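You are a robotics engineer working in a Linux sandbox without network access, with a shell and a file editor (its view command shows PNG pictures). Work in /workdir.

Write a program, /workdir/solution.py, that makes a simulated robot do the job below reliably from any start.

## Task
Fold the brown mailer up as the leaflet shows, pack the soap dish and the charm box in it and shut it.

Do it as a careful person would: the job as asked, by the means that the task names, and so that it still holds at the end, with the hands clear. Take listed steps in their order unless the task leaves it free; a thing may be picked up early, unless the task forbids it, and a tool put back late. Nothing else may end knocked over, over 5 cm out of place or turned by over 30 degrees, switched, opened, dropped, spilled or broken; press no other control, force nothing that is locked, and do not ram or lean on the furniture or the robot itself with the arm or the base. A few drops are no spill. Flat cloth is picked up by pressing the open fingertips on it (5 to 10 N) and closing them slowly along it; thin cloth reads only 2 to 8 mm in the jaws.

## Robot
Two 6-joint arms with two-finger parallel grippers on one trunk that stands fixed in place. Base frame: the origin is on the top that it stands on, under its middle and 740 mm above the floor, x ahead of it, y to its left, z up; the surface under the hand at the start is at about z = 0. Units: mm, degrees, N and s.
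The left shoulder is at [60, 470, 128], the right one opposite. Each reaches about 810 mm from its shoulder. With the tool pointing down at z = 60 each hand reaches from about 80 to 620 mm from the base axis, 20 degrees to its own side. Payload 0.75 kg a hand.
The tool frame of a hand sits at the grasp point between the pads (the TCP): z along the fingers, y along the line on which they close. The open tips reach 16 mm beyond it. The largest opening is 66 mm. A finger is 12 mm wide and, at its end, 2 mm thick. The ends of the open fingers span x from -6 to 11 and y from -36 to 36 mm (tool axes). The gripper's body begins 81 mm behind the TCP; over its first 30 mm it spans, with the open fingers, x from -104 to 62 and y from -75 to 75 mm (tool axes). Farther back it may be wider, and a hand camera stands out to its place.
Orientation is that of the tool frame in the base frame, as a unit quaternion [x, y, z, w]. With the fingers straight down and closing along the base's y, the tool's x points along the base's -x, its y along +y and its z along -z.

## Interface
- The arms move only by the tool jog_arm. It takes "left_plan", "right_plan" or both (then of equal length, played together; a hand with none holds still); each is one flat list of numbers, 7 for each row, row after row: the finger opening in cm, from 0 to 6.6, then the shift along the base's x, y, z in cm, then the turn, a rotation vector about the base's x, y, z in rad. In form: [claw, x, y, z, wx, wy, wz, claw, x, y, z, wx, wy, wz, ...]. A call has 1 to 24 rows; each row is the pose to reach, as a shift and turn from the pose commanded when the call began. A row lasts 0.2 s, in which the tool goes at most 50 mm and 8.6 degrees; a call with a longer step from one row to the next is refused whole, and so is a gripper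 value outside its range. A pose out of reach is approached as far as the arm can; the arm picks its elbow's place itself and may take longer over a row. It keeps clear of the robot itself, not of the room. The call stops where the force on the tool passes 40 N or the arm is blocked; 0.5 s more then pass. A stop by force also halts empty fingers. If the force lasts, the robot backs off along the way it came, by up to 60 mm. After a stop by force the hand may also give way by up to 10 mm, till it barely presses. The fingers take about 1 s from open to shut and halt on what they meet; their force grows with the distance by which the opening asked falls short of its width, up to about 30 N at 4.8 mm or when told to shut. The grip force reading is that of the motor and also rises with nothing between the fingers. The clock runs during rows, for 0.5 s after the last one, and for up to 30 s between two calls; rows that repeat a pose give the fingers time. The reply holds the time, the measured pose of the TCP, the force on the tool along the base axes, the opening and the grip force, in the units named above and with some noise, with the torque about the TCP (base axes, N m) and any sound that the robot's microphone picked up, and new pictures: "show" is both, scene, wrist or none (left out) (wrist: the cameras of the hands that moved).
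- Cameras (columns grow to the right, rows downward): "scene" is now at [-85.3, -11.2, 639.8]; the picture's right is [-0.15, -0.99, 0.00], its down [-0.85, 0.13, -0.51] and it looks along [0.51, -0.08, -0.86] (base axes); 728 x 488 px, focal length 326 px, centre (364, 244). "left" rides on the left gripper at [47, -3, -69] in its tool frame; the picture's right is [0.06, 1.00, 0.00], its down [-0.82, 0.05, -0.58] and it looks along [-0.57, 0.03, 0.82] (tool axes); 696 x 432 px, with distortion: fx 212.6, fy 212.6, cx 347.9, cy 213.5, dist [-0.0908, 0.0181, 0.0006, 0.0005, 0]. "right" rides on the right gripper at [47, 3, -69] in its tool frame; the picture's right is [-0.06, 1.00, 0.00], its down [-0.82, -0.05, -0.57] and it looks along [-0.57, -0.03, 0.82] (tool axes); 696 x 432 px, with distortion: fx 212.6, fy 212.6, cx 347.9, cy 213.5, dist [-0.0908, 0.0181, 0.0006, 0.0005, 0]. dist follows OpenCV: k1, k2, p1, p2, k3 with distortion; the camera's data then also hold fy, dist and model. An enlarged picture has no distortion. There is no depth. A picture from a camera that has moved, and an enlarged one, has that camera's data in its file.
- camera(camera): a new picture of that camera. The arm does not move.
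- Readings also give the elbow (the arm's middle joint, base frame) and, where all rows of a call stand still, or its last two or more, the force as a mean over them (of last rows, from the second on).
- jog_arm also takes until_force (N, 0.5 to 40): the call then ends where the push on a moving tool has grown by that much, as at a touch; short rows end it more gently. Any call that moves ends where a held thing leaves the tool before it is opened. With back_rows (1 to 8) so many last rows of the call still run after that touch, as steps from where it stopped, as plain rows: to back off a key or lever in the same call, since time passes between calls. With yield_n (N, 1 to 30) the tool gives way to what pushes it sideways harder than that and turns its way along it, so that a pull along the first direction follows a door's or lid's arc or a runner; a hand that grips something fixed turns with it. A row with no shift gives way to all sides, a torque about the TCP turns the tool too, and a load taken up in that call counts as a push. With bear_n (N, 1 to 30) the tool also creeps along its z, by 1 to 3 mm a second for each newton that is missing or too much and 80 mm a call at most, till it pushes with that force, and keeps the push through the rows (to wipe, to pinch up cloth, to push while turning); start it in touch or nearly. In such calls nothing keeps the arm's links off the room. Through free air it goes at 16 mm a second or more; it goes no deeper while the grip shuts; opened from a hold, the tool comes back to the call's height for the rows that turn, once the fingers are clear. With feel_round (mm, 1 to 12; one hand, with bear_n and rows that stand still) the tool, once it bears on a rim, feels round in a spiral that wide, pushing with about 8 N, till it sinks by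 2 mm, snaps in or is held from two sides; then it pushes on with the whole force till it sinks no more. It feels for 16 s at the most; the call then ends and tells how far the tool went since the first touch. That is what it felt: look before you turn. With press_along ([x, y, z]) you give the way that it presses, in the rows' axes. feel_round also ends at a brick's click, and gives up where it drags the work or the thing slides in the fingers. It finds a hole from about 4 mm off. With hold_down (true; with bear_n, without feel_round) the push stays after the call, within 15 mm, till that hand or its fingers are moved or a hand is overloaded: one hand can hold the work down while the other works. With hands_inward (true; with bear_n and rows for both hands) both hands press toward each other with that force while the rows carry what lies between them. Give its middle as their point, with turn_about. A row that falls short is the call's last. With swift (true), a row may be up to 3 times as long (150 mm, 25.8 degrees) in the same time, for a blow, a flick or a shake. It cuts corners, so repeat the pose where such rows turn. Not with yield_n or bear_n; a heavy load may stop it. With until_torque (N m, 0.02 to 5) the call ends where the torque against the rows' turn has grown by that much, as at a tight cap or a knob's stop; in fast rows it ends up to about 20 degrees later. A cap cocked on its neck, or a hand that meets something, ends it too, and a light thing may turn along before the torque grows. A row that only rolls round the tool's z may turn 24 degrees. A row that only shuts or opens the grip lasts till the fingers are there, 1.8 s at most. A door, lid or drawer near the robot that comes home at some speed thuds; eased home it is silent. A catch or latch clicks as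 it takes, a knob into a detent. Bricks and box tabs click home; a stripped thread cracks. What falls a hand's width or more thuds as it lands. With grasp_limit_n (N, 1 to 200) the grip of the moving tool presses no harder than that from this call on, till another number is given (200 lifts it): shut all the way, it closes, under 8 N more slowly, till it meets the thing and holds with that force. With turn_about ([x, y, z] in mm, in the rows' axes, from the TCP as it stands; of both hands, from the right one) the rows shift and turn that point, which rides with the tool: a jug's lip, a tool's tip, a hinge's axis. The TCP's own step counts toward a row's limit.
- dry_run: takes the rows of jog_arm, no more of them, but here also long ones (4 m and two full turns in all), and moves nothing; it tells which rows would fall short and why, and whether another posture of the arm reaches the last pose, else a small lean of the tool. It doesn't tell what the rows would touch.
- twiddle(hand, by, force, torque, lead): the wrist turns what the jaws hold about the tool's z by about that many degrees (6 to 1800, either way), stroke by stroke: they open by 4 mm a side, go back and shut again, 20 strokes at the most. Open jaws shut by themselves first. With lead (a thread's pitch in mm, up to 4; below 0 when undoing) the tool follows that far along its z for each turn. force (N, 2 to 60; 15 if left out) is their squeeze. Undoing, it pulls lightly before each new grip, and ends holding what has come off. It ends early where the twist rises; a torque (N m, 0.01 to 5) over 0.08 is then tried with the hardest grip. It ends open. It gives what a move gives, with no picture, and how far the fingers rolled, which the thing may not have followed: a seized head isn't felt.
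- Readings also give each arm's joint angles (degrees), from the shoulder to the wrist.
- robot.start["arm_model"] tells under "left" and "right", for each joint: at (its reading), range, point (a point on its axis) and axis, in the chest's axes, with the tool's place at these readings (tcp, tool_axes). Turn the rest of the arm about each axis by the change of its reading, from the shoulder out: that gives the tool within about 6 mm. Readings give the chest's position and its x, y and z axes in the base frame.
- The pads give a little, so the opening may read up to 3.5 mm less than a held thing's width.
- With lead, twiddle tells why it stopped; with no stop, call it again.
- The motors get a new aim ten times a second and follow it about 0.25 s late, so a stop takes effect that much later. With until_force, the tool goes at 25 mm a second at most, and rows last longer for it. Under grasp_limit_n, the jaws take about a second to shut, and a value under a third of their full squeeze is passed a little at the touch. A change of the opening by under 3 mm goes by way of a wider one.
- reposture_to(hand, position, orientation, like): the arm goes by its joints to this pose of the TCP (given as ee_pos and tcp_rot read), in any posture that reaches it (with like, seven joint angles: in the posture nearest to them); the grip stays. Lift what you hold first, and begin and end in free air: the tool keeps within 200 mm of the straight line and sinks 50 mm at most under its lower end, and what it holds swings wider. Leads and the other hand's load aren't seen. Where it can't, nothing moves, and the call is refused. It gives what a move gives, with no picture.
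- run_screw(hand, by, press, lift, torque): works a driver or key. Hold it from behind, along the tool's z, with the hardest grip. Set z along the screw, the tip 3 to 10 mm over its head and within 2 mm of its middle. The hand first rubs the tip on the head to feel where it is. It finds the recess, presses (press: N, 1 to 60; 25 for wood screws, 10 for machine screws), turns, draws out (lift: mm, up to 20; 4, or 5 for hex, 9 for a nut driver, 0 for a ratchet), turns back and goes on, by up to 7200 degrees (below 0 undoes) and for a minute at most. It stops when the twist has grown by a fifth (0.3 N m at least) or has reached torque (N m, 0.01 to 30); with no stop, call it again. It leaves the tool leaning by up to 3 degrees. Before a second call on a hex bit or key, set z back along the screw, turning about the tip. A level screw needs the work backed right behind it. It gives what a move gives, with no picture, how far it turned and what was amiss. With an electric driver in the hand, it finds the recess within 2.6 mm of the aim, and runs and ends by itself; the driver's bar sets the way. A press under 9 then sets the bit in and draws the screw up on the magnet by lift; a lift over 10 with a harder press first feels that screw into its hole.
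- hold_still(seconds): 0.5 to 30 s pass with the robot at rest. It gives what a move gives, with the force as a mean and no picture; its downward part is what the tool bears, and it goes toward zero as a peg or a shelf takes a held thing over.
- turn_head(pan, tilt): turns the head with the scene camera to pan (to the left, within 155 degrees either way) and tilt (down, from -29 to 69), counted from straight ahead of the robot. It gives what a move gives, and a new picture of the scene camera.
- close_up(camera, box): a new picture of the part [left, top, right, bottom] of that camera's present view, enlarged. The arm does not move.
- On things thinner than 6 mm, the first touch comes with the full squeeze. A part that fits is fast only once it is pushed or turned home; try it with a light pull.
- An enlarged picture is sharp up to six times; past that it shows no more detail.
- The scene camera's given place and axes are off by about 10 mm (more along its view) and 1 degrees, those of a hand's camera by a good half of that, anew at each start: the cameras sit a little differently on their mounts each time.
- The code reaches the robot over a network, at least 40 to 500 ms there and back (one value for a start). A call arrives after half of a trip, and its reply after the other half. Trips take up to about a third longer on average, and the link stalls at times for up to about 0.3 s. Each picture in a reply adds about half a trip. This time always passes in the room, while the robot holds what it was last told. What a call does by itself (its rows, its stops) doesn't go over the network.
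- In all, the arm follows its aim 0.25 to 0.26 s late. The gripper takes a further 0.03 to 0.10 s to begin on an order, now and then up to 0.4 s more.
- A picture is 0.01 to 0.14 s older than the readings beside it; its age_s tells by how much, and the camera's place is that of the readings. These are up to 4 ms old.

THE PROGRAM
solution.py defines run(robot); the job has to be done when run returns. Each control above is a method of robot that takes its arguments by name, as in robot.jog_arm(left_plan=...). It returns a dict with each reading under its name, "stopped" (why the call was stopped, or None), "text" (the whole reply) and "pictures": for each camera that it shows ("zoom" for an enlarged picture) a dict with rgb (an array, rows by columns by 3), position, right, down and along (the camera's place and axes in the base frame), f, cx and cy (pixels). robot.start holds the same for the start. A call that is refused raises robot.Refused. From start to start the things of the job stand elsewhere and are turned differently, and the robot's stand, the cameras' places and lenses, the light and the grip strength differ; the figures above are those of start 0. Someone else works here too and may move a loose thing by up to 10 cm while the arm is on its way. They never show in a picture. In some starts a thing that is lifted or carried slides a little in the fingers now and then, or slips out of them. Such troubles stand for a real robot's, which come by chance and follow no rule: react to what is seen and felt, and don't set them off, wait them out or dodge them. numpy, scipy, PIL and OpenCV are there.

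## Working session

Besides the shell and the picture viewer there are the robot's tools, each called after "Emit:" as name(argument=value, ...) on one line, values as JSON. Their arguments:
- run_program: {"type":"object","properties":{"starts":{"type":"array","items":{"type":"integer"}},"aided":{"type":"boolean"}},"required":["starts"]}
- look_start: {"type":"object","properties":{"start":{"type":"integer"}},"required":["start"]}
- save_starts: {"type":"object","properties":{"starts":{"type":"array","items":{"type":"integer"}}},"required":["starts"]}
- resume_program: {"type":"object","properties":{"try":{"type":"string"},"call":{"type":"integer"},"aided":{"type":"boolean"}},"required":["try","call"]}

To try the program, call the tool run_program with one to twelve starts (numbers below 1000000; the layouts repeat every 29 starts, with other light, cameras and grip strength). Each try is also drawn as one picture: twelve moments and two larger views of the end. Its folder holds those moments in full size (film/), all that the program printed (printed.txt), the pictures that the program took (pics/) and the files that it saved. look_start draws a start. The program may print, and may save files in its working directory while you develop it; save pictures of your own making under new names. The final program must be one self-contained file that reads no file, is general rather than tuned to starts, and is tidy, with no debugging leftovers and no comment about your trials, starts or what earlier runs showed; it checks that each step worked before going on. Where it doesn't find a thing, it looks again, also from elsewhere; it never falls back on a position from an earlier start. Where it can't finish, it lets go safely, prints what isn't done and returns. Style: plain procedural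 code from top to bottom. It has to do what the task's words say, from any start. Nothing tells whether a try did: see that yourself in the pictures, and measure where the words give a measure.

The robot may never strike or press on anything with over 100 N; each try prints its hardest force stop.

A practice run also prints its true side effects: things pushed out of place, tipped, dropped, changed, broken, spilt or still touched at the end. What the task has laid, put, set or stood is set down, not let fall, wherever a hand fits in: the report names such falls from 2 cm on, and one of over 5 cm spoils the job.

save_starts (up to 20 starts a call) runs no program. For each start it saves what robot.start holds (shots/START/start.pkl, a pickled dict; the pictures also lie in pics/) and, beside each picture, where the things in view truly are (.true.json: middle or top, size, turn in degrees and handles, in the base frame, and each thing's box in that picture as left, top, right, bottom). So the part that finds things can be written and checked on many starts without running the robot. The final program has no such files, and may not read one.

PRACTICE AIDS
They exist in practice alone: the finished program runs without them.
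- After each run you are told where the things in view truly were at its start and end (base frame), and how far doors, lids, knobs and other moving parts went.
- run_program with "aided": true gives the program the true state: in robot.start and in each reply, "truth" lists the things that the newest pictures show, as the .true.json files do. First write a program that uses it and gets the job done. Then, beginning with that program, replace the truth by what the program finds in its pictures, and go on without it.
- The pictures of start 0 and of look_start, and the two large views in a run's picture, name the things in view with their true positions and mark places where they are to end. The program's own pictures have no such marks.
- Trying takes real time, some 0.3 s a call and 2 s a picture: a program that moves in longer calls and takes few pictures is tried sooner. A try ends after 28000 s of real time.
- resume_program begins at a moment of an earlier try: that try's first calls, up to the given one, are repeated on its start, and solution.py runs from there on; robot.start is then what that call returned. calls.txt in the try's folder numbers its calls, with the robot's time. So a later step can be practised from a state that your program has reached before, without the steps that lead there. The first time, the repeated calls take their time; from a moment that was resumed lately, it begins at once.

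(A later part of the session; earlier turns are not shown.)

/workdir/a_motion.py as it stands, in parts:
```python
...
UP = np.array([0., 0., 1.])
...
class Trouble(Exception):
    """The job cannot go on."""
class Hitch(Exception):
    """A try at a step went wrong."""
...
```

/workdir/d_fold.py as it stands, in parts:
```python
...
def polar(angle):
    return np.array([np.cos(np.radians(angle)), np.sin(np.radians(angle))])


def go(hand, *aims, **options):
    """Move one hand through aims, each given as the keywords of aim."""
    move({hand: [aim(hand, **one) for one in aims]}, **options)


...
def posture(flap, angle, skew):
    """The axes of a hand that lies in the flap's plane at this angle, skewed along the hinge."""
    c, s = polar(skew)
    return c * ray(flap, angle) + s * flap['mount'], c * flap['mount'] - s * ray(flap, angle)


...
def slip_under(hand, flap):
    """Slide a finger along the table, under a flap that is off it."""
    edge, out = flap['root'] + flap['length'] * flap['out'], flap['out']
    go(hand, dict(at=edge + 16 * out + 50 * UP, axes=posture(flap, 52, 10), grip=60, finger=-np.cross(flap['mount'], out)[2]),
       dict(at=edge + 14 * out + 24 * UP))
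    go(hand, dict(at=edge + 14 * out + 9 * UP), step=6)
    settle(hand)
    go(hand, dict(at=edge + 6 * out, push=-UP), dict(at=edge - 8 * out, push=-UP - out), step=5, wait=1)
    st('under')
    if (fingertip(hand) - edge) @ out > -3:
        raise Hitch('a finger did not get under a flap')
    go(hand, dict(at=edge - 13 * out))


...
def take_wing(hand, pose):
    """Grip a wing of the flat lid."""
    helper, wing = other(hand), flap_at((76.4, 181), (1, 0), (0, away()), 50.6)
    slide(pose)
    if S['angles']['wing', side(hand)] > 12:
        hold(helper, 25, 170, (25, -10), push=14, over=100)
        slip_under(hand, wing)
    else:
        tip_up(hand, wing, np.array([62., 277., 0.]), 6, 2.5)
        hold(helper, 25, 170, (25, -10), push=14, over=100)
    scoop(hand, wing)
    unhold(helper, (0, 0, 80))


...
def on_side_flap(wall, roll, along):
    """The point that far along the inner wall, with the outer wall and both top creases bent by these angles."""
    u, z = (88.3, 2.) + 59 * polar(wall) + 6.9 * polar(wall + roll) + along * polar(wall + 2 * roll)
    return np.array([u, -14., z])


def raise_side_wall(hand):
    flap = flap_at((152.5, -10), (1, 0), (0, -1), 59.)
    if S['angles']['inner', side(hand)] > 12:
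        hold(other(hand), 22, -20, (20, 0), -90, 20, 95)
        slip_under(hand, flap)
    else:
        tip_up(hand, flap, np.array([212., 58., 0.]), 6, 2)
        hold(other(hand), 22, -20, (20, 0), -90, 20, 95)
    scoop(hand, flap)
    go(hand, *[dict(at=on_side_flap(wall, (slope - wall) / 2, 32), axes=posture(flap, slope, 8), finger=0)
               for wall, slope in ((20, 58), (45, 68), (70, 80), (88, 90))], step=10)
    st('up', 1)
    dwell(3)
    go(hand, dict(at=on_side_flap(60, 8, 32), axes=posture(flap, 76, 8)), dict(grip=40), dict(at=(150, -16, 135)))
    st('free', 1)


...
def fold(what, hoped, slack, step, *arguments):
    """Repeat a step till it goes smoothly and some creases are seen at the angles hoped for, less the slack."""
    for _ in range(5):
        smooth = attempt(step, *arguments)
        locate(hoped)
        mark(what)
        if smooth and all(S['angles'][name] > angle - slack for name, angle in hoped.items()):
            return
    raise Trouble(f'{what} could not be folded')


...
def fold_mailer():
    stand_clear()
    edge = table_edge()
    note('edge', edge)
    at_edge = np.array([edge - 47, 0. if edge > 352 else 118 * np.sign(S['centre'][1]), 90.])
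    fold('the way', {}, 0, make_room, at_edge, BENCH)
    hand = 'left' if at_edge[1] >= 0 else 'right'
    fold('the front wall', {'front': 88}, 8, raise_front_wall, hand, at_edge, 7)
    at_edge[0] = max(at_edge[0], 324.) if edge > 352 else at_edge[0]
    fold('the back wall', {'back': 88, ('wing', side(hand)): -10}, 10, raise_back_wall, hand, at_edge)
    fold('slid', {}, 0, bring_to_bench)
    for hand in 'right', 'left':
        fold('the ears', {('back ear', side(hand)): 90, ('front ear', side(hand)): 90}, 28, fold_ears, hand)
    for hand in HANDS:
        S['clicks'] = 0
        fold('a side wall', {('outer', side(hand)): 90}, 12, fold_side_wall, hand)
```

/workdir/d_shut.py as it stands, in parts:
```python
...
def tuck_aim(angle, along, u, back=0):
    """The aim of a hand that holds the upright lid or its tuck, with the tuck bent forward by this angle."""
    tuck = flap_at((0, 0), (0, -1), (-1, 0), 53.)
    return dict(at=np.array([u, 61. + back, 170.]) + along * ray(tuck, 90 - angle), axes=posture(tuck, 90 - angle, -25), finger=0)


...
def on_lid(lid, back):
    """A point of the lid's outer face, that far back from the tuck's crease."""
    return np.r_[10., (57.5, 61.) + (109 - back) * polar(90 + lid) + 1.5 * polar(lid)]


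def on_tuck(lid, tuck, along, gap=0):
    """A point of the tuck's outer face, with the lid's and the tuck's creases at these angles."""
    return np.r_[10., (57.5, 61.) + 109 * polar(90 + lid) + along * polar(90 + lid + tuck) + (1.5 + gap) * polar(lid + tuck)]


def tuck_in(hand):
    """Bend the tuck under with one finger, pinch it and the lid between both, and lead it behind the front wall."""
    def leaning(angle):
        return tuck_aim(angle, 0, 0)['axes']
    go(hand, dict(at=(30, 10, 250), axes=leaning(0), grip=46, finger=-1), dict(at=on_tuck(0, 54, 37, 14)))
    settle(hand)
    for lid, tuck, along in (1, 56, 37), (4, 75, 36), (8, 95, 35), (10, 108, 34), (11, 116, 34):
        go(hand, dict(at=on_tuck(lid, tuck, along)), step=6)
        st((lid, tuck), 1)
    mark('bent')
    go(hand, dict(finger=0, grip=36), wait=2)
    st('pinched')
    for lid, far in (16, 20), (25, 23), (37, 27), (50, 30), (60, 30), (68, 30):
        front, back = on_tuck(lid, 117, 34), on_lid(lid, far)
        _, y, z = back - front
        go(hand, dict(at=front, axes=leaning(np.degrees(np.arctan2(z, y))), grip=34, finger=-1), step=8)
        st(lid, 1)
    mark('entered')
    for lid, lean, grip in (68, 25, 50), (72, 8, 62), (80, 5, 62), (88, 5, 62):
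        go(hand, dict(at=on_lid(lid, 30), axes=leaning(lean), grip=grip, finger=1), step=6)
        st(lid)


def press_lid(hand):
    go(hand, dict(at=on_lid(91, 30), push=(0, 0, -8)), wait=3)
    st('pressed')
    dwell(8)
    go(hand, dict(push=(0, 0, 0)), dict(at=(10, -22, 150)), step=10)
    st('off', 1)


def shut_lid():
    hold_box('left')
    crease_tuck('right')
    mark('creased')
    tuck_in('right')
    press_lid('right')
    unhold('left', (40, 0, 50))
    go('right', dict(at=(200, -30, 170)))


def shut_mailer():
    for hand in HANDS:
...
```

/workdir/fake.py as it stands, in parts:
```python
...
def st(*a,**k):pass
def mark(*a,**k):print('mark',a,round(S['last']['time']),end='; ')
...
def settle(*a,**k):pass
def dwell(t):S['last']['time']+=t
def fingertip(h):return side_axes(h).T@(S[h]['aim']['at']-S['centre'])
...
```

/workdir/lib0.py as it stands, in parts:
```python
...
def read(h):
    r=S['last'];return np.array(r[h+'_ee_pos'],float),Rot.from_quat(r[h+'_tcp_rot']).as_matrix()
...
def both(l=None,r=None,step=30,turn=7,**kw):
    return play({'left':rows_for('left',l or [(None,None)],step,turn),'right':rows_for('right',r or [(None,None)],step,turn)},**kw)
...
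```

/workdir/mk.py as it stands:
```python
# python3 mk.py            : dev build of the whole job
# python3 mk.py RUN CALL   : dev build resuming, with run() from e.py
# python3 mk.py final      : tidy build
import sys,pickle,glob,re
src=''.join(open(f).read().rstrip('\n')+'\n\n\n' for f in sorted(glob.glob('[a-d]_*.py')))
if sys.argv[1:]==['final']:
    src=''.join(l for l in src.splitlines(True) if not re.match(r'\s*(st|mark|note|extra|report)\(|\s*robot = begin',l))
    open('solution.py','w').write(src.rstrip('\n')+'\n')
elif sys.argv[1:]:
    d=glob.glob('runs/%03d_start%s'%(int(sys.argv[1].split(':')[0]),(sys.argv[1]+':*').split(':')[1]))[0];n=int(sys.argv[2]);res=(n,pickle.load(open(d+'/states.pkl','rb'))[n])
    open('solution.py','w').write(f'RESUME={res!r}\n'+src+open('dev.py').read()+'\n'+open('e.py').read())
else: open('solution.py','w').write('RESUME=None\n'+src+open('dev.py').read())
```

```bash
cd /workdir && mkdir -p old/c11 && cp [a-e]*.py dev.py old/c11/ && python3 - <<'E'
import re
s=open('d_fold.py').read()
s=s.replace("""    edge, out = flap['root'] + flap['length'] * flap['out'], flap['out']
    go(hand, dict(at=edge + 16 * out + 50 * UP, axes=posture(flap, 52, 10), grip=60, finger=-np.cross(flap['mount'], out)[2]),
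       dict(at=edge + 14 * out + 24 * UP))
    go(hand, dict(at=edge + 14 * out + 9 * UP), step=6)
    settle(hand)
    go(hand, dict(at=edge + 6 * out, push=-UP), dict(at=edge - 8 * out, push=-UP - out), step=5, wait=1)
""","""    edge, out = flap['root'] + flap['length'] * flap['out'] + 2.5 * UP, flap['out']
    go(hand, dict(at=edge + 16 * out + 50 * UP, axes=posture(flap, 52, 10), grip=60, finger=-np.cross(flap['mount'], out)[2]),
       dict(at=edge + 14 * out + 22 * UP))
    go(hand, dict(at=edge + 14 * out + 6 * UP), step=6)
    settle(hand)
    go(hand, dict(at=edge + 7 * out), dict(at=edge - 8 * out + .5 * UP), step=5, wait=1)
""").replace("    go(hand, dict(at=edge - 13 * out))\n","    go(hand, dict(at=edge - 13 * out + .5 * UP))\n")
s=s.replace('"""Slide a finger along the table, under a flap that is off it."""','"""Slide a finger just over the table, under a flap that is off it."""')
s=s.replace("np.array([62., 277., 0.]), 6, 2.5)","np.array([62., 277., 0.]), 7, 2.5)").replace("np.array([212., 58., 0.]), 6, 2)","np.array([212., 58., 0.]), 8.5, 2)")
s=s.replace("(slope - wall) / 2, 32)","(slope - wall) / 2, 29)").replace("on_side_flap(60, 8, 32)","on_side_flap(60, 8, 27)")
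open('d_fold.py','w').write(s)

s=open('d_shut.py').read()
a=s.index('def tuck_in');b=s.index('def press_lid')
s=s[:a]+'''def leaning(angle):
    """The axes of a hand over the lid that leans forward by this angle."""
    return tuck_aim(angle, 0, 0)['axes']


def bend_tuck(hand):
    """Bend the tuck under with the front finger, and pinch it and the lid between both."""
    for back in 0, 5, -5:
        go(hand, dict(at=(30, 40, 250), axes=leaning(0), grip=58, finger=-1), dict(at=on_tuck(-5 - back, 53, 33, 20)))
        settle(hand)
        for lid, tuck in (-4 - back, 58), (-back, 78), (4 - back, 97), (7, 110), (9, 118):
            go(hand, dict(at=on_tuck(lid, tuck, 34), push=(0, 0, -tuck / 50)), step=6)
            st((lid, tuck), 1)
        if fingertip(hand)[2] < 163:
            mark('bent')
            go(hand, dict(grip=33), wait=2)
            st('pinched')
            return
        go(hand, dict(at=(10, 20, 215), push=(0, 0, 0)), step=15)
    raise Hitch('the tuck could not be bent')


def lead_tuck(hand):
    """Swing the pinched lid down, near enough to its hinge for the tuck to pass behind the front wall."""
    deeper, steps = 2., ((16, 20), (25, 23), (37, 27), (48, 30), (58, 30), (68, 30))
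    for first in 0, 2, 2:
        for lid, far in steps[first:]:
            front, back = on_tuck(lid, 117, 34), on_lid(lid, far)
            _, y, z = back - front
            go(hand, dict(at=front - deeper * np.r_[0, polar(108 + lid)], axes=leaning(np.degrees(np.arctan2(z, y))), grip=33,
                          push=(0, 0, 0)), step=8)
            reach = np.linalg.norm(fingertip(hand)[1:] - (57.5, 61.))
            st((lid, int(deeper), int(reach)), 1)
            if 20 < lid < 50:
                deeper = np.clip(deeper + .8 * (reach - 106), 0, 14)
        if fingertip(hand)[2] < 79 and reach < 112:
            return
        deeper += 4
    raise Hitch('the tuck would not go behind the front wall')


def tuck_in(hand):
    bend_tuck(hand)
    lead_tuck(hand)
    mark('entered')
    for lid, lean, grip in (68, 25, 50), (72, 8, 62), (80, 5, 62), (88, 5, 62):
        go(hand, dict(at=on_lid(lid, 30), axes=leaning(lean), grip=grip, finger=1), step=6)
        st(lid)


'''+s[b:]
s=s.replace("(0, 0, 0)), dict(at=(10, -22, 150)), step=10)\n    st('off', 1)","(0, 0, 0)), dict(at=(10, -22, 150)), step=10)\n    st('off', 1)")
open('d_shut.py','w').write(s)
E
python3 mk.py && python3 fake.py 9 | tail -8
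```

```text
mark ('surveyed',) 5; edge 370.0
mark ('the way',) 27; mark ('front gripped',) 63; mark ('the front wall',) 92; mark ('gripped',) 135; mark ('the back wall',) 179; mark ('slid',) 189; mark ('the ears',) 240; mark ('the ears',) 291; mark ('side up',) 334; mark ('deep',) 365; mark ('a side wall',) 376; mark ('side up',) 419; mark ('deep',) 450; mark ('a side wall',) 461; mark ('packed',) 477; mark ('packed',) 508; mark ('packed',) 540; mark ('a wing of the lid',) 576; mark ('a wing of the lid',) 612; mark ('creased',) 640; mark ('bent',) 650; mark ('entered',) 660; The mailer is folded, packed and shut.
time 687.3999999999986cp: warning: source file 'dev.py' specified more than once
```

View /workdir/start0/pics/000_scene.png

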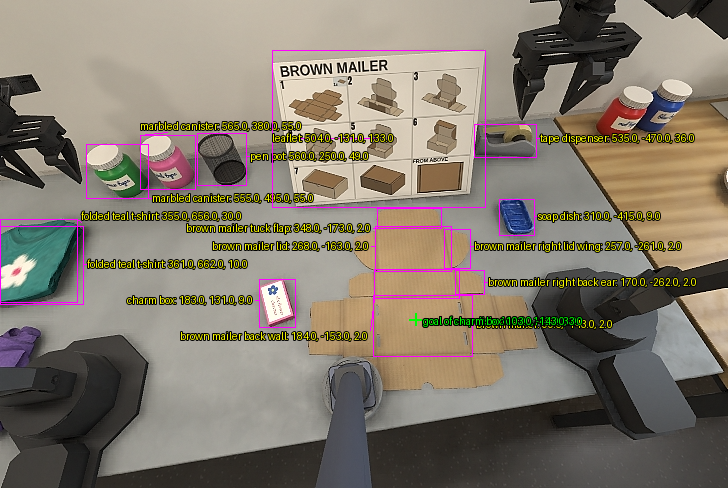

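```bash
cd /workdir && for d in runs/08[4-8]_*; do [ -f $d/log.txt ] && grep -q 'inside' $d/log.txt && echo $d $(grep -c 'left the tool' $d/log.txt) $(grep -c 'MARK.*packed' $d/log.txt) $(grep inside $d/log.txt | tail -1 | sed -E "s/array\(|\)|'|inside//g"); done; grep -h -B1 -A1 'left the tool' runs/08[4-8]_*/log.txt | cut -c1-260 | head -30
```

```text
runs/084_start12 5 2 {soap dish: [-38.9, 4.3, 2. ], charm box: [33.3, 2.5, -3. ]}
runs/084_start13 3 3 {soap dish: [-39.3, 7.6, 1.8], charm box: [34.3, 6.3, -1.5]}
runs/084_start18 2 2 {soap dish: [-40.9, 6.8, 1.4], charm box: [32.9, 4.5, -2.9]}
runs/084_start2 1 2 {soap dish: [-40. , 7.4, 0.1], charm box: [32.4, 5.2, -1.3]}
runs/084_start20 4 2 {soap dish: [-40.2, 9.1, 0.9], charm box: [34.2, 9.4, -3.1]}
runs/084_start22 1 2 {soap dish: [-37.2, 6.2, 1.3], charm box: [35.3, 6.1, -2.8]}
runs/084_start4 3 2 {soap dish: [-38.7, 7.5, 1.1], charm box: [33.1, 6.1, -1.7]}
runs/084_start5 4 2 {soap dish: [-41.3, 1.5, 1.8], charm box: [35.3, 5.5, -2.9]}
runs/084_start7 10 4 {soap dish: [-39.3, 5.4, 1.6], charm box: [35.4, 5. , -2.2]}
runs/084_start8 2 2 {soap dish: [-39.8, 9.1, 1.1], charm box: [34.7, 3.2, -2.9]}
runs/088_start12 1 2 {soap dish: [-36.5, 5.6, 2. ], charm box: [37.4, 7.3, -2. ]}
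runs/088_start24 2 2 {soap dish: [-33.3, 9.1, 1.2], charm box: [40.6, 10.4, -2.2]}
runs/088_start26 2 3 {soap dish: [-37. , 3.3, 2.6], charm box: [35.8, 10.3, -1.6]}
runs/088_start27 6 3 {soap dish: [-37.2, 7.3, 0.7], charm box: [35.9, 3.8, -2. ]}
runs/088_start28 3 2 {soap dish: [-37.6, 7.2, 2.1], charm box: [35. , 6.8, -0.7]}
runs/088_start40 4 2 {soap dish: [-35.4, 6.7, 0.8], charm box: [38.2, 2.6, -2.3]}
runs/088_start47 2 2 {soap dish: [-37.8, 7.7, 3.4], charm box: [37.4, 4.6, -1.5]}
runs/088_start49 2 2 {soap dish: [-37.7, 8.6, 1.9], charm box: [37.6, 5.5, -1.6]}
runs/088_start50 3 2 {soap dish: [-36.8, 5. , 2.2], charm box: [37.6, 7.1, -3.1]}
runs/088_start9 0 3 {soap dish: [-37.7, 7.1, 1. ], charm box: [35.8, 7.3, -1.4]}
MARK 245 deep t 479.6 05:24:07
   | stopped in row 3 (left hand): the held thing left the tool; the commanded pose is now the measured one
   | stopped in row 2 (left hand): the held thing left the tool; the commanded pose is now the measured one
   | stopped in row 1 (left hand): the held thing left the tool; the commanded pose is now the measured one
  252 squeezed l[91.7 -7.3 20.5] F[1 1 1]w12 Z=115 bw=87 fw=86 rbe=90 rfe=90 riw=100 row=90 rwt=79 [(228, 3, 2, 89.0, 0)]
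--
MARK 344 deep t 678.0 05:28:36
   | stopped in row 3 (right hand): the held thing left the tool; the commanded pose is now the measured one
  349 squeezed r[90.4 -6.6 20.1] F[3 1 0]w13 Z=116 bw=91 fw=91 lbe=90 lfe=90 liw=101 low=90 lwt=79 row=90 rwt=84 [(213, 60, 2, 91.0, 0)]
--
  473 50 l[ 83.4 -37.9  62.2] F[ 0  1 17]w0 r[ 13.3 -42.1 107. ] F[ 1 -1  3]w34 Z=95 fw=91 lfe=90 liw=96 llwg=100 lwt=83 l=50 rfe=90 riw=95 rlwg=98 row=90 rwt=84 tf=107 [(200, 63, 2, 91.0, 0)]
   | stopped in row 1 (right hand): the held thing left the tool; the commanded pose is now the measured one
  474 60 l[ 83.3 -37.9  62.6] F[2 1 3]w0 r[ 13.  -26.2 113.2] F[ 1 -1  3]w34 Z=95 fw=91 lfe=90 liw=96 llwg=100 lwt=83 l=50 rfe=90 riw=95 rlwg=98 row=90 rwt=84 tf=107 [(200, 63, 2, 91.0, 0)]
--
MARK 269 deep t 523.5 05:25:11
   | stopped in row 3 (right hand): the held thing left the tool; the commanded pose is now the measured one
   | stopped in row 2 (right hand): the held thing left the tool; the commanded pose is now the measured one
   | stopped in row 2 (right hand): the held thing left the tool; the commanded pose is now the measured one
  276 squeezed r[90.4 -6.9 20.4] F[1 1 0]w16 Z=115 bw=91 fw=90 lbe=90 lfe=90 liw=109 low=90 lwt=70 row=90 rwt=83 [(226, -1, 2, 93.0, 0)]
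--
MARK 242 deep t 432.1 05:23:14
   | stopped in row 2 (left hand): the held thing left the tool; the commanded pose is now the measured one
  247 squeezed l[91.  -6.1 21.1] F[2 0 0]w12 Z=115 bw=84 fw=85 rbe=90 rfe=90 riw=109 rlwg=-2 row=90 rwt=69 [(224, -6, 2, 92.0, 0)]
--
MARK 321 deep t 579.8 05:26:15
   | stopped in row 2 (right hand): the held thing left the tool; the commanded pose is now the measured one
  326 squeezed r[89.9 -7.8 21.5] F[2 1 0]w12 Z=115 bw=84 fw=91 lbe=90 lfe=90 liw=109 llwg=4 low=90 lwt=69 rlwg=-2 row=90 rwt=80 [(233, -6, 2, 90.0, 0)]
--
MARK 236 deep t 501.9 05:25:01
   | stopped in row 2 (left hand): the held thing left the tool; the commanded pose is now the measured one
```

```bash
cd /workdir && python3 - <<'E'
s=open('d_shut.py').read()
s=s.replace("""    st('pressed')
    dwell(8)
""","""    st('pressed')
    if fingertip(hand)[2] > 65.5:
        raise Hitch('the lid would not go down')
    dwell(8)
""")
open('d_shut.py','w').write(s)
s=open('d_fold.py').read()
s=s.replace("""    raise Trouble(f'{what} could not be folded')""","""    raise Trouble(f'it was not possible to {what}')""")
for a,b in (("'the way'","'clear the way'"),("'the front wall', {","'raise the front wall', {"),("'the back wall', {","'raise the back wall', {"),("'slid', {}","'slide the mailer within reach', {}"),("'the ears', {","'fold the ears in', {"),("'a side wall', {","'fold a side wall', {")):
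    assert a in s,a
    s=s.replace(a,b)
open('d_fold.py','w').write(s)
s=open('d_shut.py').read()
s=s.replace("'a wing of the lid'","'fold a wing of the lid in'")
open('d_shut.py','w').write(s)
E
python3 mk.py && python3 fake.py 12 | tail -2 | cut -c1-100
```

```text
mark ('clear the way',) 28; mark ('front gripped',) 65; mark ('raise the front wall',) 95; mark ('gr
time 670.7999999999988
```

Emit:
run_program(starts=[41,53,55,30,32,39,43,44,45,46], aided=true)

```text
start 41: the program ran to its end; ended at 905 s after 425 calls; force stops 0; side effects: none; picture: runs/089_start41/film.png
truly, at the start (base frame, mm): brown mailer middle [191.0, -39.0, 2.0], turned 57.0 degrees; soap dish middle [35.0, 268.0, 9.0], turned 16.0 degrees; brown mailer inside top [187.0, -37.0, 3.0], turned 57.0 degrees; charm box middle [276.0, -264.0, 9.0], turned 170.0 degrees; brown mailer right inner wall middle [289.0, 115.0, 2.0], turned to 0.0 degrees (shut 90.0, open 0.0); brown mailer right wall top middle [272.0, 88.0, 2.0], turned to 0.0 degrees (shut 90.0, open 0.0); brown mailer right front ear middle [321.0, 8.0, 2.0], turned to -0.0 degrees (shut 90.0, open 0.0); brown mailer right outer wall middle [254.0, 60.0, 2.0], turned to -0.0 degrees (shut 90.0, open 0.0); brown mailer front wall middle [263.0, -85.0, 2.0], turned to 0.0 degrees (shut 90.0, open 0.0); brown mailer left front ear middle [203.0, -177.0, 2.0], turned to -0.0 degrees (shut 90.0, open 0.0); brown mailer right back ear middle [178.0, 99.0, 2.0], turned to 0.0 degrees (shut 90.0, open 0.0); brown mailer left outer wall middle [127.0, -139.0, 2.0], turned to -0.0 degrees (shut 90.0, open 0.0); brown mailer left wall top middle [110.0, -166.0, 2.0], turned to 0.0 degrees (shut 90.0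, open 0.0); brown mailer left inner wall middle [92.0, -194.0, 2.0], turned to 0.0 degrees (shut 90.0, open 0.0); brown mailer back wall middle [118.0, 7.0, 2.0], turned to -0.0 degrees (shut 90.0, open 0.0); brown mailer right lid wing middle [99.0, 136.0, 2.0], turned to 0.0 degrees (shut 90.0, open 0.0)
truly, at the end (base frame, mm): brown mailer middle [234.0, 4.0, 2.0], turned 89.0 degrees; brown mailer left wall top middle [233.0, -81.0, 61.0], turned to 80.6 degrees (shut 90.0, open 0.0); brown mailer right wall top middle [234.0, 89.0, 61.0], turned to 90.9 degrees (shut 90.0, open 0.0); brown mailer left outer wall middle [233.0, -84.0, 31.0], turned to 89.6 degrees (shut 90.0, open 0.0); brown mailer right outer wall middle [234.0, 93.0, 31.0], turned to 89.5 degrees (shut 90.0, open 0.0); brown mailer left inner wall middle [233.0, -77.0, 33.0], turned to 98.6 degrees (shut 90.0, open 0.0); brown mailer right inner wall middle [234.0, 85.0, 31.0], turned to 88.4 degrees (shut 90.0, open 0.0); brown mailer left lid wing middle [230.0, -71.0, 37.0], turned to 96.1 degrees (shut 90.0, open 0.0); brown mailer right lid wing middle [231.0, 78.0, 37.0], turned to 99.3 degrees (shut 90.0, open 0.0); brown mailer lid middle [230.0, 4.0, 58.0], turned to 93.8 degrees (shut 90.0, open 0.0); brown mailer front wall middle [290.0, 4.0, 31.0], turned to 90.3 degrees (shut 90.0, open 0.0); brown mailer tuck flap middle [286.0, 4.0, 30.0], turned to 85.5 degrees (shut 90.0, open 0.0); brown mailer back wall middle [176.0, 5.0, 31.0], turned to 88.5 degrees (shut 90.0, open 0.0)
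truly, parts that move: brown mailer right inner wall turns from 90 (shut) to 0 (open) degrees: 0 at the start, 0 to 109 on the way, 88.4 at the end; brown mailer right wall top turns from 90 (shut) to 0 (open) degrees: 0 at the start, 0 to 98 on the way, 90.9 at the end; brown mailer right front ear turns from 90 (shut) to 0 (open) degrees: -0 at the start, -34.9 to 152 on the way, 89.5 at the end; brown mailer right outer wall turns from 90 (shut) to 0 (open) degrees: -0 at the start, -0.1 to 90.5 on the way, 89.5 at the end; brown mailer front wall turns from 90 (shut) to 0 (open) degrees: 0 at the start, 0 to 150.2 on the way, 90.3 at the end; brown mailer left front ear turns from 90 (shut) to 0 (open) degrees: -0 at the start, -34.9 to 150.1 on the way, 89.5 at the end; brown mailer right back ear turns from 90 (shut) to 0 (open) degrees: 0 at the start, -21.3 to 152 on the way, 89.5 at the end; brown mailer left outer wall turns from 90 (shut) to 0 (open) degrees: -0 at the start, -0 to 90.4 on the way, 89.6 at the end
The mailer is folded, packed and shut.

start 53: the program ran to its end; ended at 800 s after 428 calls; force stops 0; side effects: none; picture: runs/089_start53/film.png
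truly, at the start (base frame, mm): brown mailer middle [176.0, -53.0, 2.0], turned 60.0 degrees; soap dish middle [216.0, 256.0, 9.0], turned -120.0 degrees; brown mailer inside top [172.0, -51.0, 3.0], turned 60.0 degrees; charm box middle [260.0, -347.0, 9.0], turned 125.0 degrees; brown mailer right inner wall middle [267.0, 105.0, 2.0], turned to 0.0 degrees (shut 90.0, open 0.0); brown mailer right wall top middle [251.0, 77.0, 2.0], turned to 0.0 degrees (shut 90.0, open 0.0); brown mailer right front ear middle [304.0, -1.0, 2.0], turned to -0.0 degrees (shut 90.0, open 0.0); brown mailer right outer wall middle [234.0, 49.0, 2.0], turned to -0.0 degrees (shut 90.0, open 0.0); brown mailer right back ear middle [157.0, 84.0, 2.0], turned to 0.0 degrees (shut 90.0, open 0.0); brown mailer front wall middle [250.0, -96.0, 2.0], turned to 0.0 degrees (shut 90.0, open 0.0); brown mailer left front ear middle [194.0, -191.0, 2.0], turned to -0.0 degrees (shut 90.0, open 0.0); brown mailer back wall middle [101.0, -10.0, 2.0], turned to -0.0 degrees (shut 90.0, open 0.0); brown mailer right lid wing middle [76.0, 118.0, 2.0], turned to 0.0 degrees (shut 90.0, open 0.0); brown mailer lid middle [28.0, 32.0, 2.0], turned to -0.0 degrees (shut 90.0, open 0.0); brown mailer left outer wall middle [117.0, -156.0, 2.0], turned to -0.0 degrees (shut 90.0, open 0.0); brown mailer left wall top middle [100.0, -184.0, 2.0], turned to 0.0 degrees (shut 90.0, open 0.0)
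truly, at the end (base frame, mm): brown mailer middle [253.0, -6.0, 2.0], turned 90.0 degrees; brown mailer left wall top middle [254.0, -91.0, 61.0], turned to 81.0 degrees (shut 90.0, open 0.0); brown mailer right wall top middle [253.0, 79.0, 61.0], turned to 83.7 degrees (shut 90.0, open 0.0); brown mailer left outer wall middle [254.0, -95.0, 31.0], turned to 89.6 degrees (shut 90.0, open 0.0); brown mailer right outer wall middle [253.0, 82.0, 31.0], turned to 89.6 degrees (shut 90.0, open 0.0); brown mailer left inner wall middle [254.0, -88.0, 33.0], turned to 98.2 degrees (shut 90.0, open 0.0); brown mailer left lid wing middle [253.0, -80.0, 37.0], turned to 98.1 degrees (shut 90.0, open 0.0); brown mailer right inner wall middle [253.0, 75.0, 32.0], turned to 95.5 degrees (shut 90.0, open 0.0); brown mailer right lid wing middle [252.0, 66.0, 37.0], turned to 102.0 degrees (shut 90.0, open 0.0); brown mailer lid middle [253.0, -6.0, 58.0], turned to 91.1 degrees (shut 90.0, open 0.0); brown mailer front wall middle [310.0, -6.0, 31.0], turned to 89.1 degrees (shut 90.0, open 0.0); brown mailer back wall middle [197.0, -6.0, 31.0], turned to 91.3 degrees (shut 90.0, open 0.0)
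truly, parts that move: brown mailer right inner wall turns from 90 (shut) to 0 (open) degrees: 0 at the start, 0 to 109.2 on the way, 95.5 at the end; brown mailer right wall top turns from 90 (shut) to 0 (open) degrees: 0 at the start, 0 to 98 on the way, 83.7 at the end; brown mailer right front ear turns from 90 (shut) to 0 (open) degrees: -0 at the start, -34.7 to 152.4 on the way, 89.5 at the end; brown mailer right outer wall turns from 90 (shut) to 0 (open) degrees: -0 at the start, -0 to 90.5 on the way, 89.6 at the end; brown mailer right back ear turns from 90 (shut) to 0 (open) degrees: 0 at the start, -27.7 to 142.5 on the way, 89.5 at the end; brown mailer front wall turns from 90 (shut) to 0 (open) degrees: 0 at the start, 0 to 150.2 on the way, 89.1 at the end; brown mailer left front ear turns from 90 (shut) to 0 (open) degrees: -0 at the start, -34.7 to 148.1 on the way, 89.5 at the end; brown mailer back wall turns from 90 (shut) to 0 (open) degrees: -0 at the start, -0.2 to 147.8 on the way, 91.3 at the end
The mailer is folded, packed and shut.

start 55: the program ran to its end; ended at 754 s after 416 calls; force stops 0; side effects: none; picture: runs/089_start55/film.png
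truly, at the start (base frame, mm): brown mailer middle [196.0, 3.0, 2.0], turned 111.0 degrees; soap dish middle [124.0, 313.0, 9.0], turned 103.0 degrees; brown mailer inside top [192.0, 2.0, 3.0], turned 111.0 degrees; charm box middle [134.0, -302.0, 9.0], turned 129.0 degrees; brown mailer left front ear middle [314.0, -70.0, 2.0], turned to -0.0 degrees (shut 90.0, open 0.0); brown mailer left wall top middle [249.0, -138.0, 2.0], turned to 0.0 degrees (shut 90.0, open 0.0); brown mailer left inner wall middle [261.0, -168.0, 2.0], turned to 0.0 degrees (shut 90.0, open 0.0); brown mailer left outer wall middle [238.0, -107.0, 2.0], turned to -0.0 degrees (shut 90.0, open 0.0); brown mailer front wall middle [276.0, 33.0, 2.0], turned to 0.0 degrees (shut 90.0, open 0.0); brown mailer right front ear middle [236.0, 136.0, 2.0], turned to -0.0 degrees (shut 90.0, open 0.0); brown mailer left back ear middle [156.0, -130.0, 2.0], turned to 0.0 degrees (shut 90.0, open 0.0); brown mailer right outer wall middle [154.0, 113.0, 2.0], turned to -0.0 degrees (shut 90.0, open 0.0); brown mailer right wall top middle [143.0, 144.0, 2.0], turned to 0.0 degrees (shut 90.0, open 0.0); brown mailer back wall middle [115.0, -27.0, 2.0], turned to -0.0 degrees (shut 90.0, open 0.0); brown mailer right inner wall middle [131.0, 174.0, 2.0], turned to 0.0 degrees (shut 90.0, open 0.0); brown mailer left lid wing middle [71.0, -150.0, 2.0], turned to 0.0 degrees (shut 90.0, open 0.0)
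truly, at the end (base frame, mm): brown mailer middle [236.0, 1.0, 2.0], turned 92.0 degrees; brown mailer left wall top middle [238.0, -84.0, 61.0], turned to 80.3 degrees (shut 90.0, open 0.0); brown mailer right wall top middle [233.0, 87.0, 61.0], turned to 81.6 degrees (shut 90.0, open 0.0); brown mailer left outer wall middle [238.0, -87.0, 31.0], turned to 89.6 degrees (shut 90.0, open 0.0); brown mailer left inner wall middle [238.0, -80.0, 33.0], turned to 98.9 degrees (shut 90.0, open 0.0); brown mailer right outer wall middle [233.0, 90.0, 31.0], turned to 89.6 degrees (shut 90.0, open 0.0); brown mailer left lid wing middle [237.0, -72.0, 37.0], turned to 100.2 degrees (shut 90.0, open 0.0); brown mailer right inner wall middle [233.0, 83.0, 33.0], turned to 97.7 degrees (shut 90.0, open 0.0); brown mailer right lid wing middle [233.0, 78.0, 37.0], turned to 92.0 degrees (shut 90.0, open 0.0); brown mailer lid middle [235.0, 1.0, 58.0], turned to 91.1 degrees (shut 90.0, open 0.0); brown mailer front wall middle [293.0, 3.0, 31.0], turned to 89.1 degrees (shut 90.0, open 0.0); brown mailer back wall middle [180.0, 0.0, 31.0], turned to 91.3 degrees (shut 90.0, open 0.0)
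truly, parts that move: brown mailer left front ear turns from 90 (shut) to 0 (open) degrees: -0 at the start, -31.3 to 151.3 on the way, 89.5 at the end; brown mailer left wall top turns from 90 (shut) to 0 (open) degrees: 0 at the start, 0 to 90.6 on the way, 80.3 at the end; brown mailer left inner wall turns from 90 (shut) to 0 (open) degrees: 0 at the start, 0 to 109.9 on the way, 98.9 at the end; brown mailer left outer wall turns from 90 (shut) to 0 (open) degrees: -0 at the start, -0.1 to 90.4 on the way, 89.6 at the end; brown mailer front wall turns from 90 (shut) to 0 (open) degrees: 0 at the start, 0 to 149.4 on the way, 89.1 at the end; brown mailer right front ear turns from 90 (shut) to 0 (open) degrees: -0 at the start, -31.3 to 153.2 on the way, 89.5 at the end; brown mailer left back ear turns from 90 (shut) to 0 (open) degrees: 0 at the start, -25.2 to 140.4 on the way, 89.5 at the end; brown mailer right outer wall turns from 90 (shut) to 0 (open) degrees: -0 at the start, -0 to 90.4 on the way, 89.6 at the end
The mailer is folded, packed and shut.

start 30: the program ran to its end; ended at 715 s after 407 calls; force stops 0; side effects: none; picture: runs/089_start30/film.png
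truly, at the start (base frame, mm): brown mailer middle [202.0, 26.0, 2.0], turned 93.0 degrees; soap dish middle [235.0, 400.0, 9.0], turned 36.0 degrees; brown mailer inside top [198.0, 26.0, 3.0], turned 93.0 degrees; charm box middle [27.0, -192.0, 9.0], turned -15.0 degrees; brown mailer left front ear middle [293.0, -79.0, 2.0], turned to -0.0 degrees (shut 90.0, open 0.0); brown mailer front wall middle [287.0, 31.0, 2.0], turned to 0.0 degrees (shut 90.0, open 0.0); brown mailer left outer wall middle [209.0, -92.0, 2.0], turned to -0.0 degrees (shut 90.0, open 0.0); brown mailer left wall top middle [210.0, -125.0, 2.0], turned to 0.0 degrees (shut 90.0, open 0.0); brown mailer left inner wall middle [212.0, -157.0, 2.0], turned to 0.0 degrees (shut 90.0, open 0.0); brown mailer right front ear middle [280.0, 140.0, 2.0], turned to -0.0 degrees (shut 90.0, open 0.0); brown mailer left back ear middle [124.0, -89.0, 2.0], turned to 0.0 degrees (shut 90.0, open 0.0); brown mailer back wall middle [116.0, 21.0, 2.0], turned to -0.0 degrees (shut 90.0, open 0.0); brown mailer right outer wall middle [195.0, 144.0, 2.0], turned to -0.0 degrees (shut 90.0, open 0.0); brown mailer right inner wall middle [191.0, 209.0, 2.0], turned to 0.0 degrees (shut 90.0, open 0.0); brown mailer right wall top middle [193.0, 176.0, 2.0], turned to 0.0 degrees (shut 90.0, open 0.0); brown mailer right back ear middle [111.0, 131.0, 2.0], turned to 0.0 degrees (shut 90.0, open 0.0)
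truly, at the end (base frame, mm): brown mailer middle [217.0, 20.0, 2.0], turned 88.0 degrees; brown mailer left wall top middle [214.0, -65.0, 61.0], turned to 81.4 degrees (shut 90.0, open 0.0); brown mailer right wall top middle [220.0, 105.0, 61.0], turned to 81.7 degrees (shut 90.0, open 0.0); brown mailer left outer wall middle [214.0, -69.0, 31.0], turned to 89.6 degrees (shut 90.0, open 0.0); brown mailer right outer wall middle [220.0, 108.0, 31.0], turned to 89.6 degrees (shut 90.0, open 0.0); brown mailer left inner wall middle [214.0, -61.0, 33.0], turned to 97.8 degrees (shut 90.0, open 0.0); brown mailer right inner wall middle [220.0, 101.0, 33.0], turned to 97.6 degrees (shut 90.0, open 0.0); brown mailer right lid wing middle [220.0, 94.0, 37.0], turned to 96.6 degrees (shut 90.0, open 0.0); brown mailer left lid wing middle [214.0, -52.0, 38.0], turned to 104.7 degrees (shut 90.0, open 0.0); brown mailer lid middle [217.0, 20.0, 59.0], turned to 90.6 degrees (shut 90.0, open 0.0); brown mailer tuck flap middle [271.0, 18.0, 31.0], turned to 88.9 degrees (shut 90.0, open 0.0); brown mailer front wall middle [274.0, 18.0, 31.0], turned to 89.1 degrees (shut 90.0, open 0.0); brown mailer back wall middle [161.0, 22.0, 31.0], turned to 91.3 degrees (shut 90.0, open 0.0)
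truly, parts that move: brown mailer left front ear turns from 90 (shut) to 0 (open) degrees: -0 at the start, -29.7 to 149.8 on the way, 89.5 at the end; brown mailer front wall turns from 90 (shut) to 0 (open) degrees: 0 at the start, 0 to 149 on the way, 89.1 at the end; brown mailer left outer wall turns from 90 (shut) to 0 (open) degrees: -0 at the start, -0 to 90.4 on the way, 89.6 at the end; brown mailer left wall top turns from 90 (shut) to 0 (open) degrees: 0 at the start, 0 to 98 on the way, 81.4 at the end; brown mailer left inner wall turns from 90 (shut) to 0 (open) degrees: 0 at the start, 0 to 107.3 on the way, 97.8 at the end; brown mailer right front ear turns from 90 (shut) to 0 (open) degrees: -0 at the start, -29.7 to 152.8 on the way, 89.5 at the end; brown mailer left back ear turns from 90 (shut) to 0 (open) degrees: 0 at the start, -21.3 to 142.2 on the way, 89.5 at the end; brown mailer back wall turns from 90 (shut) to 0 (open) degrees: -0 at the start, -0.2 to 145.6 on the way, 91.3 at the end
The mailer is folded, packed and shut.

start 32: the program ran to its end; ended at 803 s after 424 calls; force stops 0; side effects: none; picture: runs/089_start32/film.png
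truly, at the start (base frame, mm): brown mailer middle [214.0, -6.0, 2.0], turned 54.0 degrees; soap dish middle [199.0, 308.0, 9.0], turned 30.0 degrees; brown mailer inside top [211.0, -3.0, 3.0], turned 54.0 degrees; charm box middle [139.0, -269.0, 9.0], turned -176.0 degrees; brown mailer front wall middle [284.0, -55.0, 2.0], turned to 0.0 degrees (shut 90.0, open 0.0); brown mailer right inner wall middle [321.0, 143.0, 2.0], turned to 0.0 degrees (shut 90.0, open 0.0); brown mailer left front ear middle [220.0, -144.0, 2.0], turned to -0.0 degrees (shut 90.0, open 0.0); brown mailer right wall top middle [302.0, 117.0, 2.0], turned to 0.0 degrees (shut 90.0, open 0.0); brown mailer right outer wall middle [283.0, 90.0, 2.0], turned to -0.0 degrees (shut 90.0, open 0.0); brown mailer right back ear middle [209.0, 133.0, 2.0], turned to 0.0 degrees (shut 90.0, open 0.0); brown mailer right front ear middle [347.0, 35.0, 2.0], turned to -0.0 degrees (shut 90.0, open 0.0); brown mailer left outer wall middle [146.0, -102.0, 2.0], turned to -0.0 degrees (shut 90.0, open 0.0); brown mailer left wall top middle [127.0, -128.0, 2.0], turned to 0.0 degrees (shut 90.0, open 0.0); brown mailer right lid wing middle [132.0, 174.0, 2.0], turned to 0.0 degrees (shut 90.0, open 0.0); brown mailer left inner wall middle [108.0, -155.0, 2.0], turned to 0.0 degrees (shut 90.0, open 0.0); brown mailer back wall middle [144.0, 44.0, 2.0], turned to -0.0 degrees (shut 90.0, open 0.0)
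truly, at the end (base frame, mm): brown mailer left wall top middle [240.0, -80.0, 61.0], turned to 80.0 degrees (shut 90.0, open 0.0); brown mailer right wall top middle [238.0, 90.0, 61.0], turned to 83.3 degrees (shut 90.0, open 0.0); brown mailer left outer wall middle [240.0, -84.0, 31.0], turned to 89.6 degrees (shut 90.0, open 0.0); brown mailer right front ear middle [270.0, 90.0, 30.0], turned to 89.5 degrees (shut 90.0, open 0.0); brown mailer right outer wall middle [238.0, 93.0, 31.0], turned to 89.5 degrees (shut 90.0, open 0.0); brown mailer left inner wall middle [240.0, -77.0, 33.0], turned to 99.2 degrees (shut 90.0, open 0.0); brown mailer right inner wall middle [238.0, 86.0, 32.0], turned to 96.0 degrees (shut 90.0, open 0.0); brown mailer left lid wing middle [236.0, -69.0, 37.0], turned to 97.6 degrees (shut 90.0, open 0.0); brown mailer right lid wing middle [234.0, 77.0, 37.0], turned to 101.5 degrees (shut 90.0, open 0.0); brown mailer lid middle [235.0, 5.0, 58.0], turned to 95.1 degrees (shut 90.0, open 0.0); brown mailer front wall middle [296.0, 6.0, 31.0], turned to 89.3 degrees (shut 90.0, open 0.0); brown mailer tuck flap middle [291.0, 6.0, 30.0], turned to 84.0 degrees (shut 90.0, open 0.0); brown mailer back wall middle [181.0, 4.0, 31.0], turned to 87.3 degrees (shut 90.0, open 0.0)
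truly, parts that move: brown mailer front wall turns from 90 (shut) to 0 (open) degrees: 0 at the start, 0 to 148.9 on the way, 89.3 at the end; brown mailer right inner wall turns from 90 (shut) to 0 (open) degrees: 0 at the start, 0 to 108.4 on the way, 96 at the end; brown mailer left front ear turns from 90 (shut) to 0 (open) degrees: -0 at the start, -29 to 153.7 on the way, 89.5 at the end; brown mailer right wall top turns from 90 (shut) to 0 (open) degrees: 0 at the start, 0 to 98.2 on the way, 83.3 at the end; brown mailer right outer wall turns from 90 (shut) to 0 (open) degrees: -0 at the start, -0 to 90.5 on the way, 89.5 at the end; brown mailer right back ear turns from 90 (shut) to 0 (open) degrees: 0 at the start, -25.5 to 148.7 on the way, 89.5 at the end; brown mailer right front ear turns from 90 (shut) to 0 (open) degrees: -0 at the start, -29 to 152.8 on the way, 89.5 at the end; brown mailer left outer wall turns from 90 (shut) to 0 (open) degrees: -0 at the start, -0 to 90.4 on the way, 89.6 at the end
The mailer is folded, packed and shut.

start 39: the program ran to its end; ended at 758 s after 430 calls; force stops 0; side effects: none; picture: runs/089_start39/film.png
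truly, at the start (base frame, mm): brown mailer middle [189.0, -24.0, 2.0], turned 78.0 degrees; soap dish middle [64.0, 221.0, 9.0], turned -65.0 degrees; brown mailer inside top [185.0, -24.0, 3.0], turned 78.0 degrees; charm box middle [141.0, -287.0, 9.0], turned -162.0 degrees; brown mailer right front ear middle [294.0, 66.0, 2.0], turned to -0.0 degrees (shut 90.0, open 0.0); brown mailer right wall top middle [219.0, 123.0, 2.0], turned to 0.0 degrees (shut 90.0, open 0.0); brown mailer right inner wall middle [226.0, 155.0, 2.0], turned to 0.0 degrees (shut 90.0, open 0.0); brown mailer right outer wall middle [212.0, 91.0, 2.0], turned to -0.0 degrees (shut 90.0, open 0.0); brown mailer front wall middle [273.0, -42.0, 2.0], turned to 0.0 degrees (shut 90.0, open 0.0); brown mailer left front ear middle [250.0, -149.0, 2.0], turned to -0.0 degrees (shut 90.0, open 0.0); brown mailer right back ear middle [128.0, 100.0, 2.0], turned to 0.0 degrees (shut 90.0, open 0.0); brown mailer left wall top middle [159.0, -172.0, 2.0], turned to 0.0 degrees (shut 90.0, open 0.0); brown mailer left inner wall middle [152.0, -204.0, 2.0], turned to 0.0 degrees (shut 90.0, open 0.0); brown mailer left outer wall middle [165.0, -140.0, 2.0], turned to -0.0 degrees (shut 90.0, open 0.0); brown mailer back wall middle [104.0, -7.0, 2.0], turned to -0.0 degrees (shut 90.0, open 0.0); brown mailer left back ear middle [84.0, -115.0, 2.0], turned to 0.0 degrees (shut 90.0, open 0.0)
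truly, at the end (base frame, mm): brown mailer middle [224.0, -8.0, 2.0], turned 90.0 degrees; soap dish middle [223.0, -45.0, 12.0], turned 1.0 degrees; brown mailer inside top [220.0, -8.0, 3.0], turned 90.0 degrees; charm box middle [219.0, 18.0, 12.0], turned 179.0 degrees; brown mailer lid middle [223.0, -8.0, 68.0], turned to 81.2 degrees (shut 90.0, open 0.0); brown mailer tuck flap middle [278.0, -8.0, 49.0], turned to 97.1 degrees (shut 90.0, open 0.0); brown mailer right wall top middle [225.0, 77.0, 60.0], turned to 93.8 degrees (shut 90.0, open 0.0); brown mailer right lid wing middle [228.0, 66.0, 46.0], turned to 97.7 degrees (shut 90.0, open 0.0); brown mailer left wall top middle [224.0, -93.0, 61.0], turned to 82.2 degrees (shut 90.0, open 0.0); brown mailer front wall middle [281.0, -8.0, 31.0], turned to 89.2 degrees (shut 90.0, open 0.0); brown mailer left lid wing middle [227.0, -83.0, 46.0], turned to 96.0 degrees (shut 90.0, open 0.0); brown mailer right outer wall middle [225.0, 81.0, 31.0], turned to 89.5 degrees (shut 90.0, open 0.0); brown mailer right inner wall middle [225.0, 73.0, 31.0], turned to 85.5 degrees (shut 90.0, open 0.0); brown mailer left front ear middle [256.0, -93.0, 30.0], turned to 89.5 degrees (shut 90.0, open 0.0); brown mailer left inner wall middle [224.0, -89.0, 32.0], turned to 97.0 degrees (shut 90.0, open 0.0); brown mailer left outer wall middle [224.0, -96.0, 31.0], turned to 89.6 degrees (shut 90.0, open 0.0)
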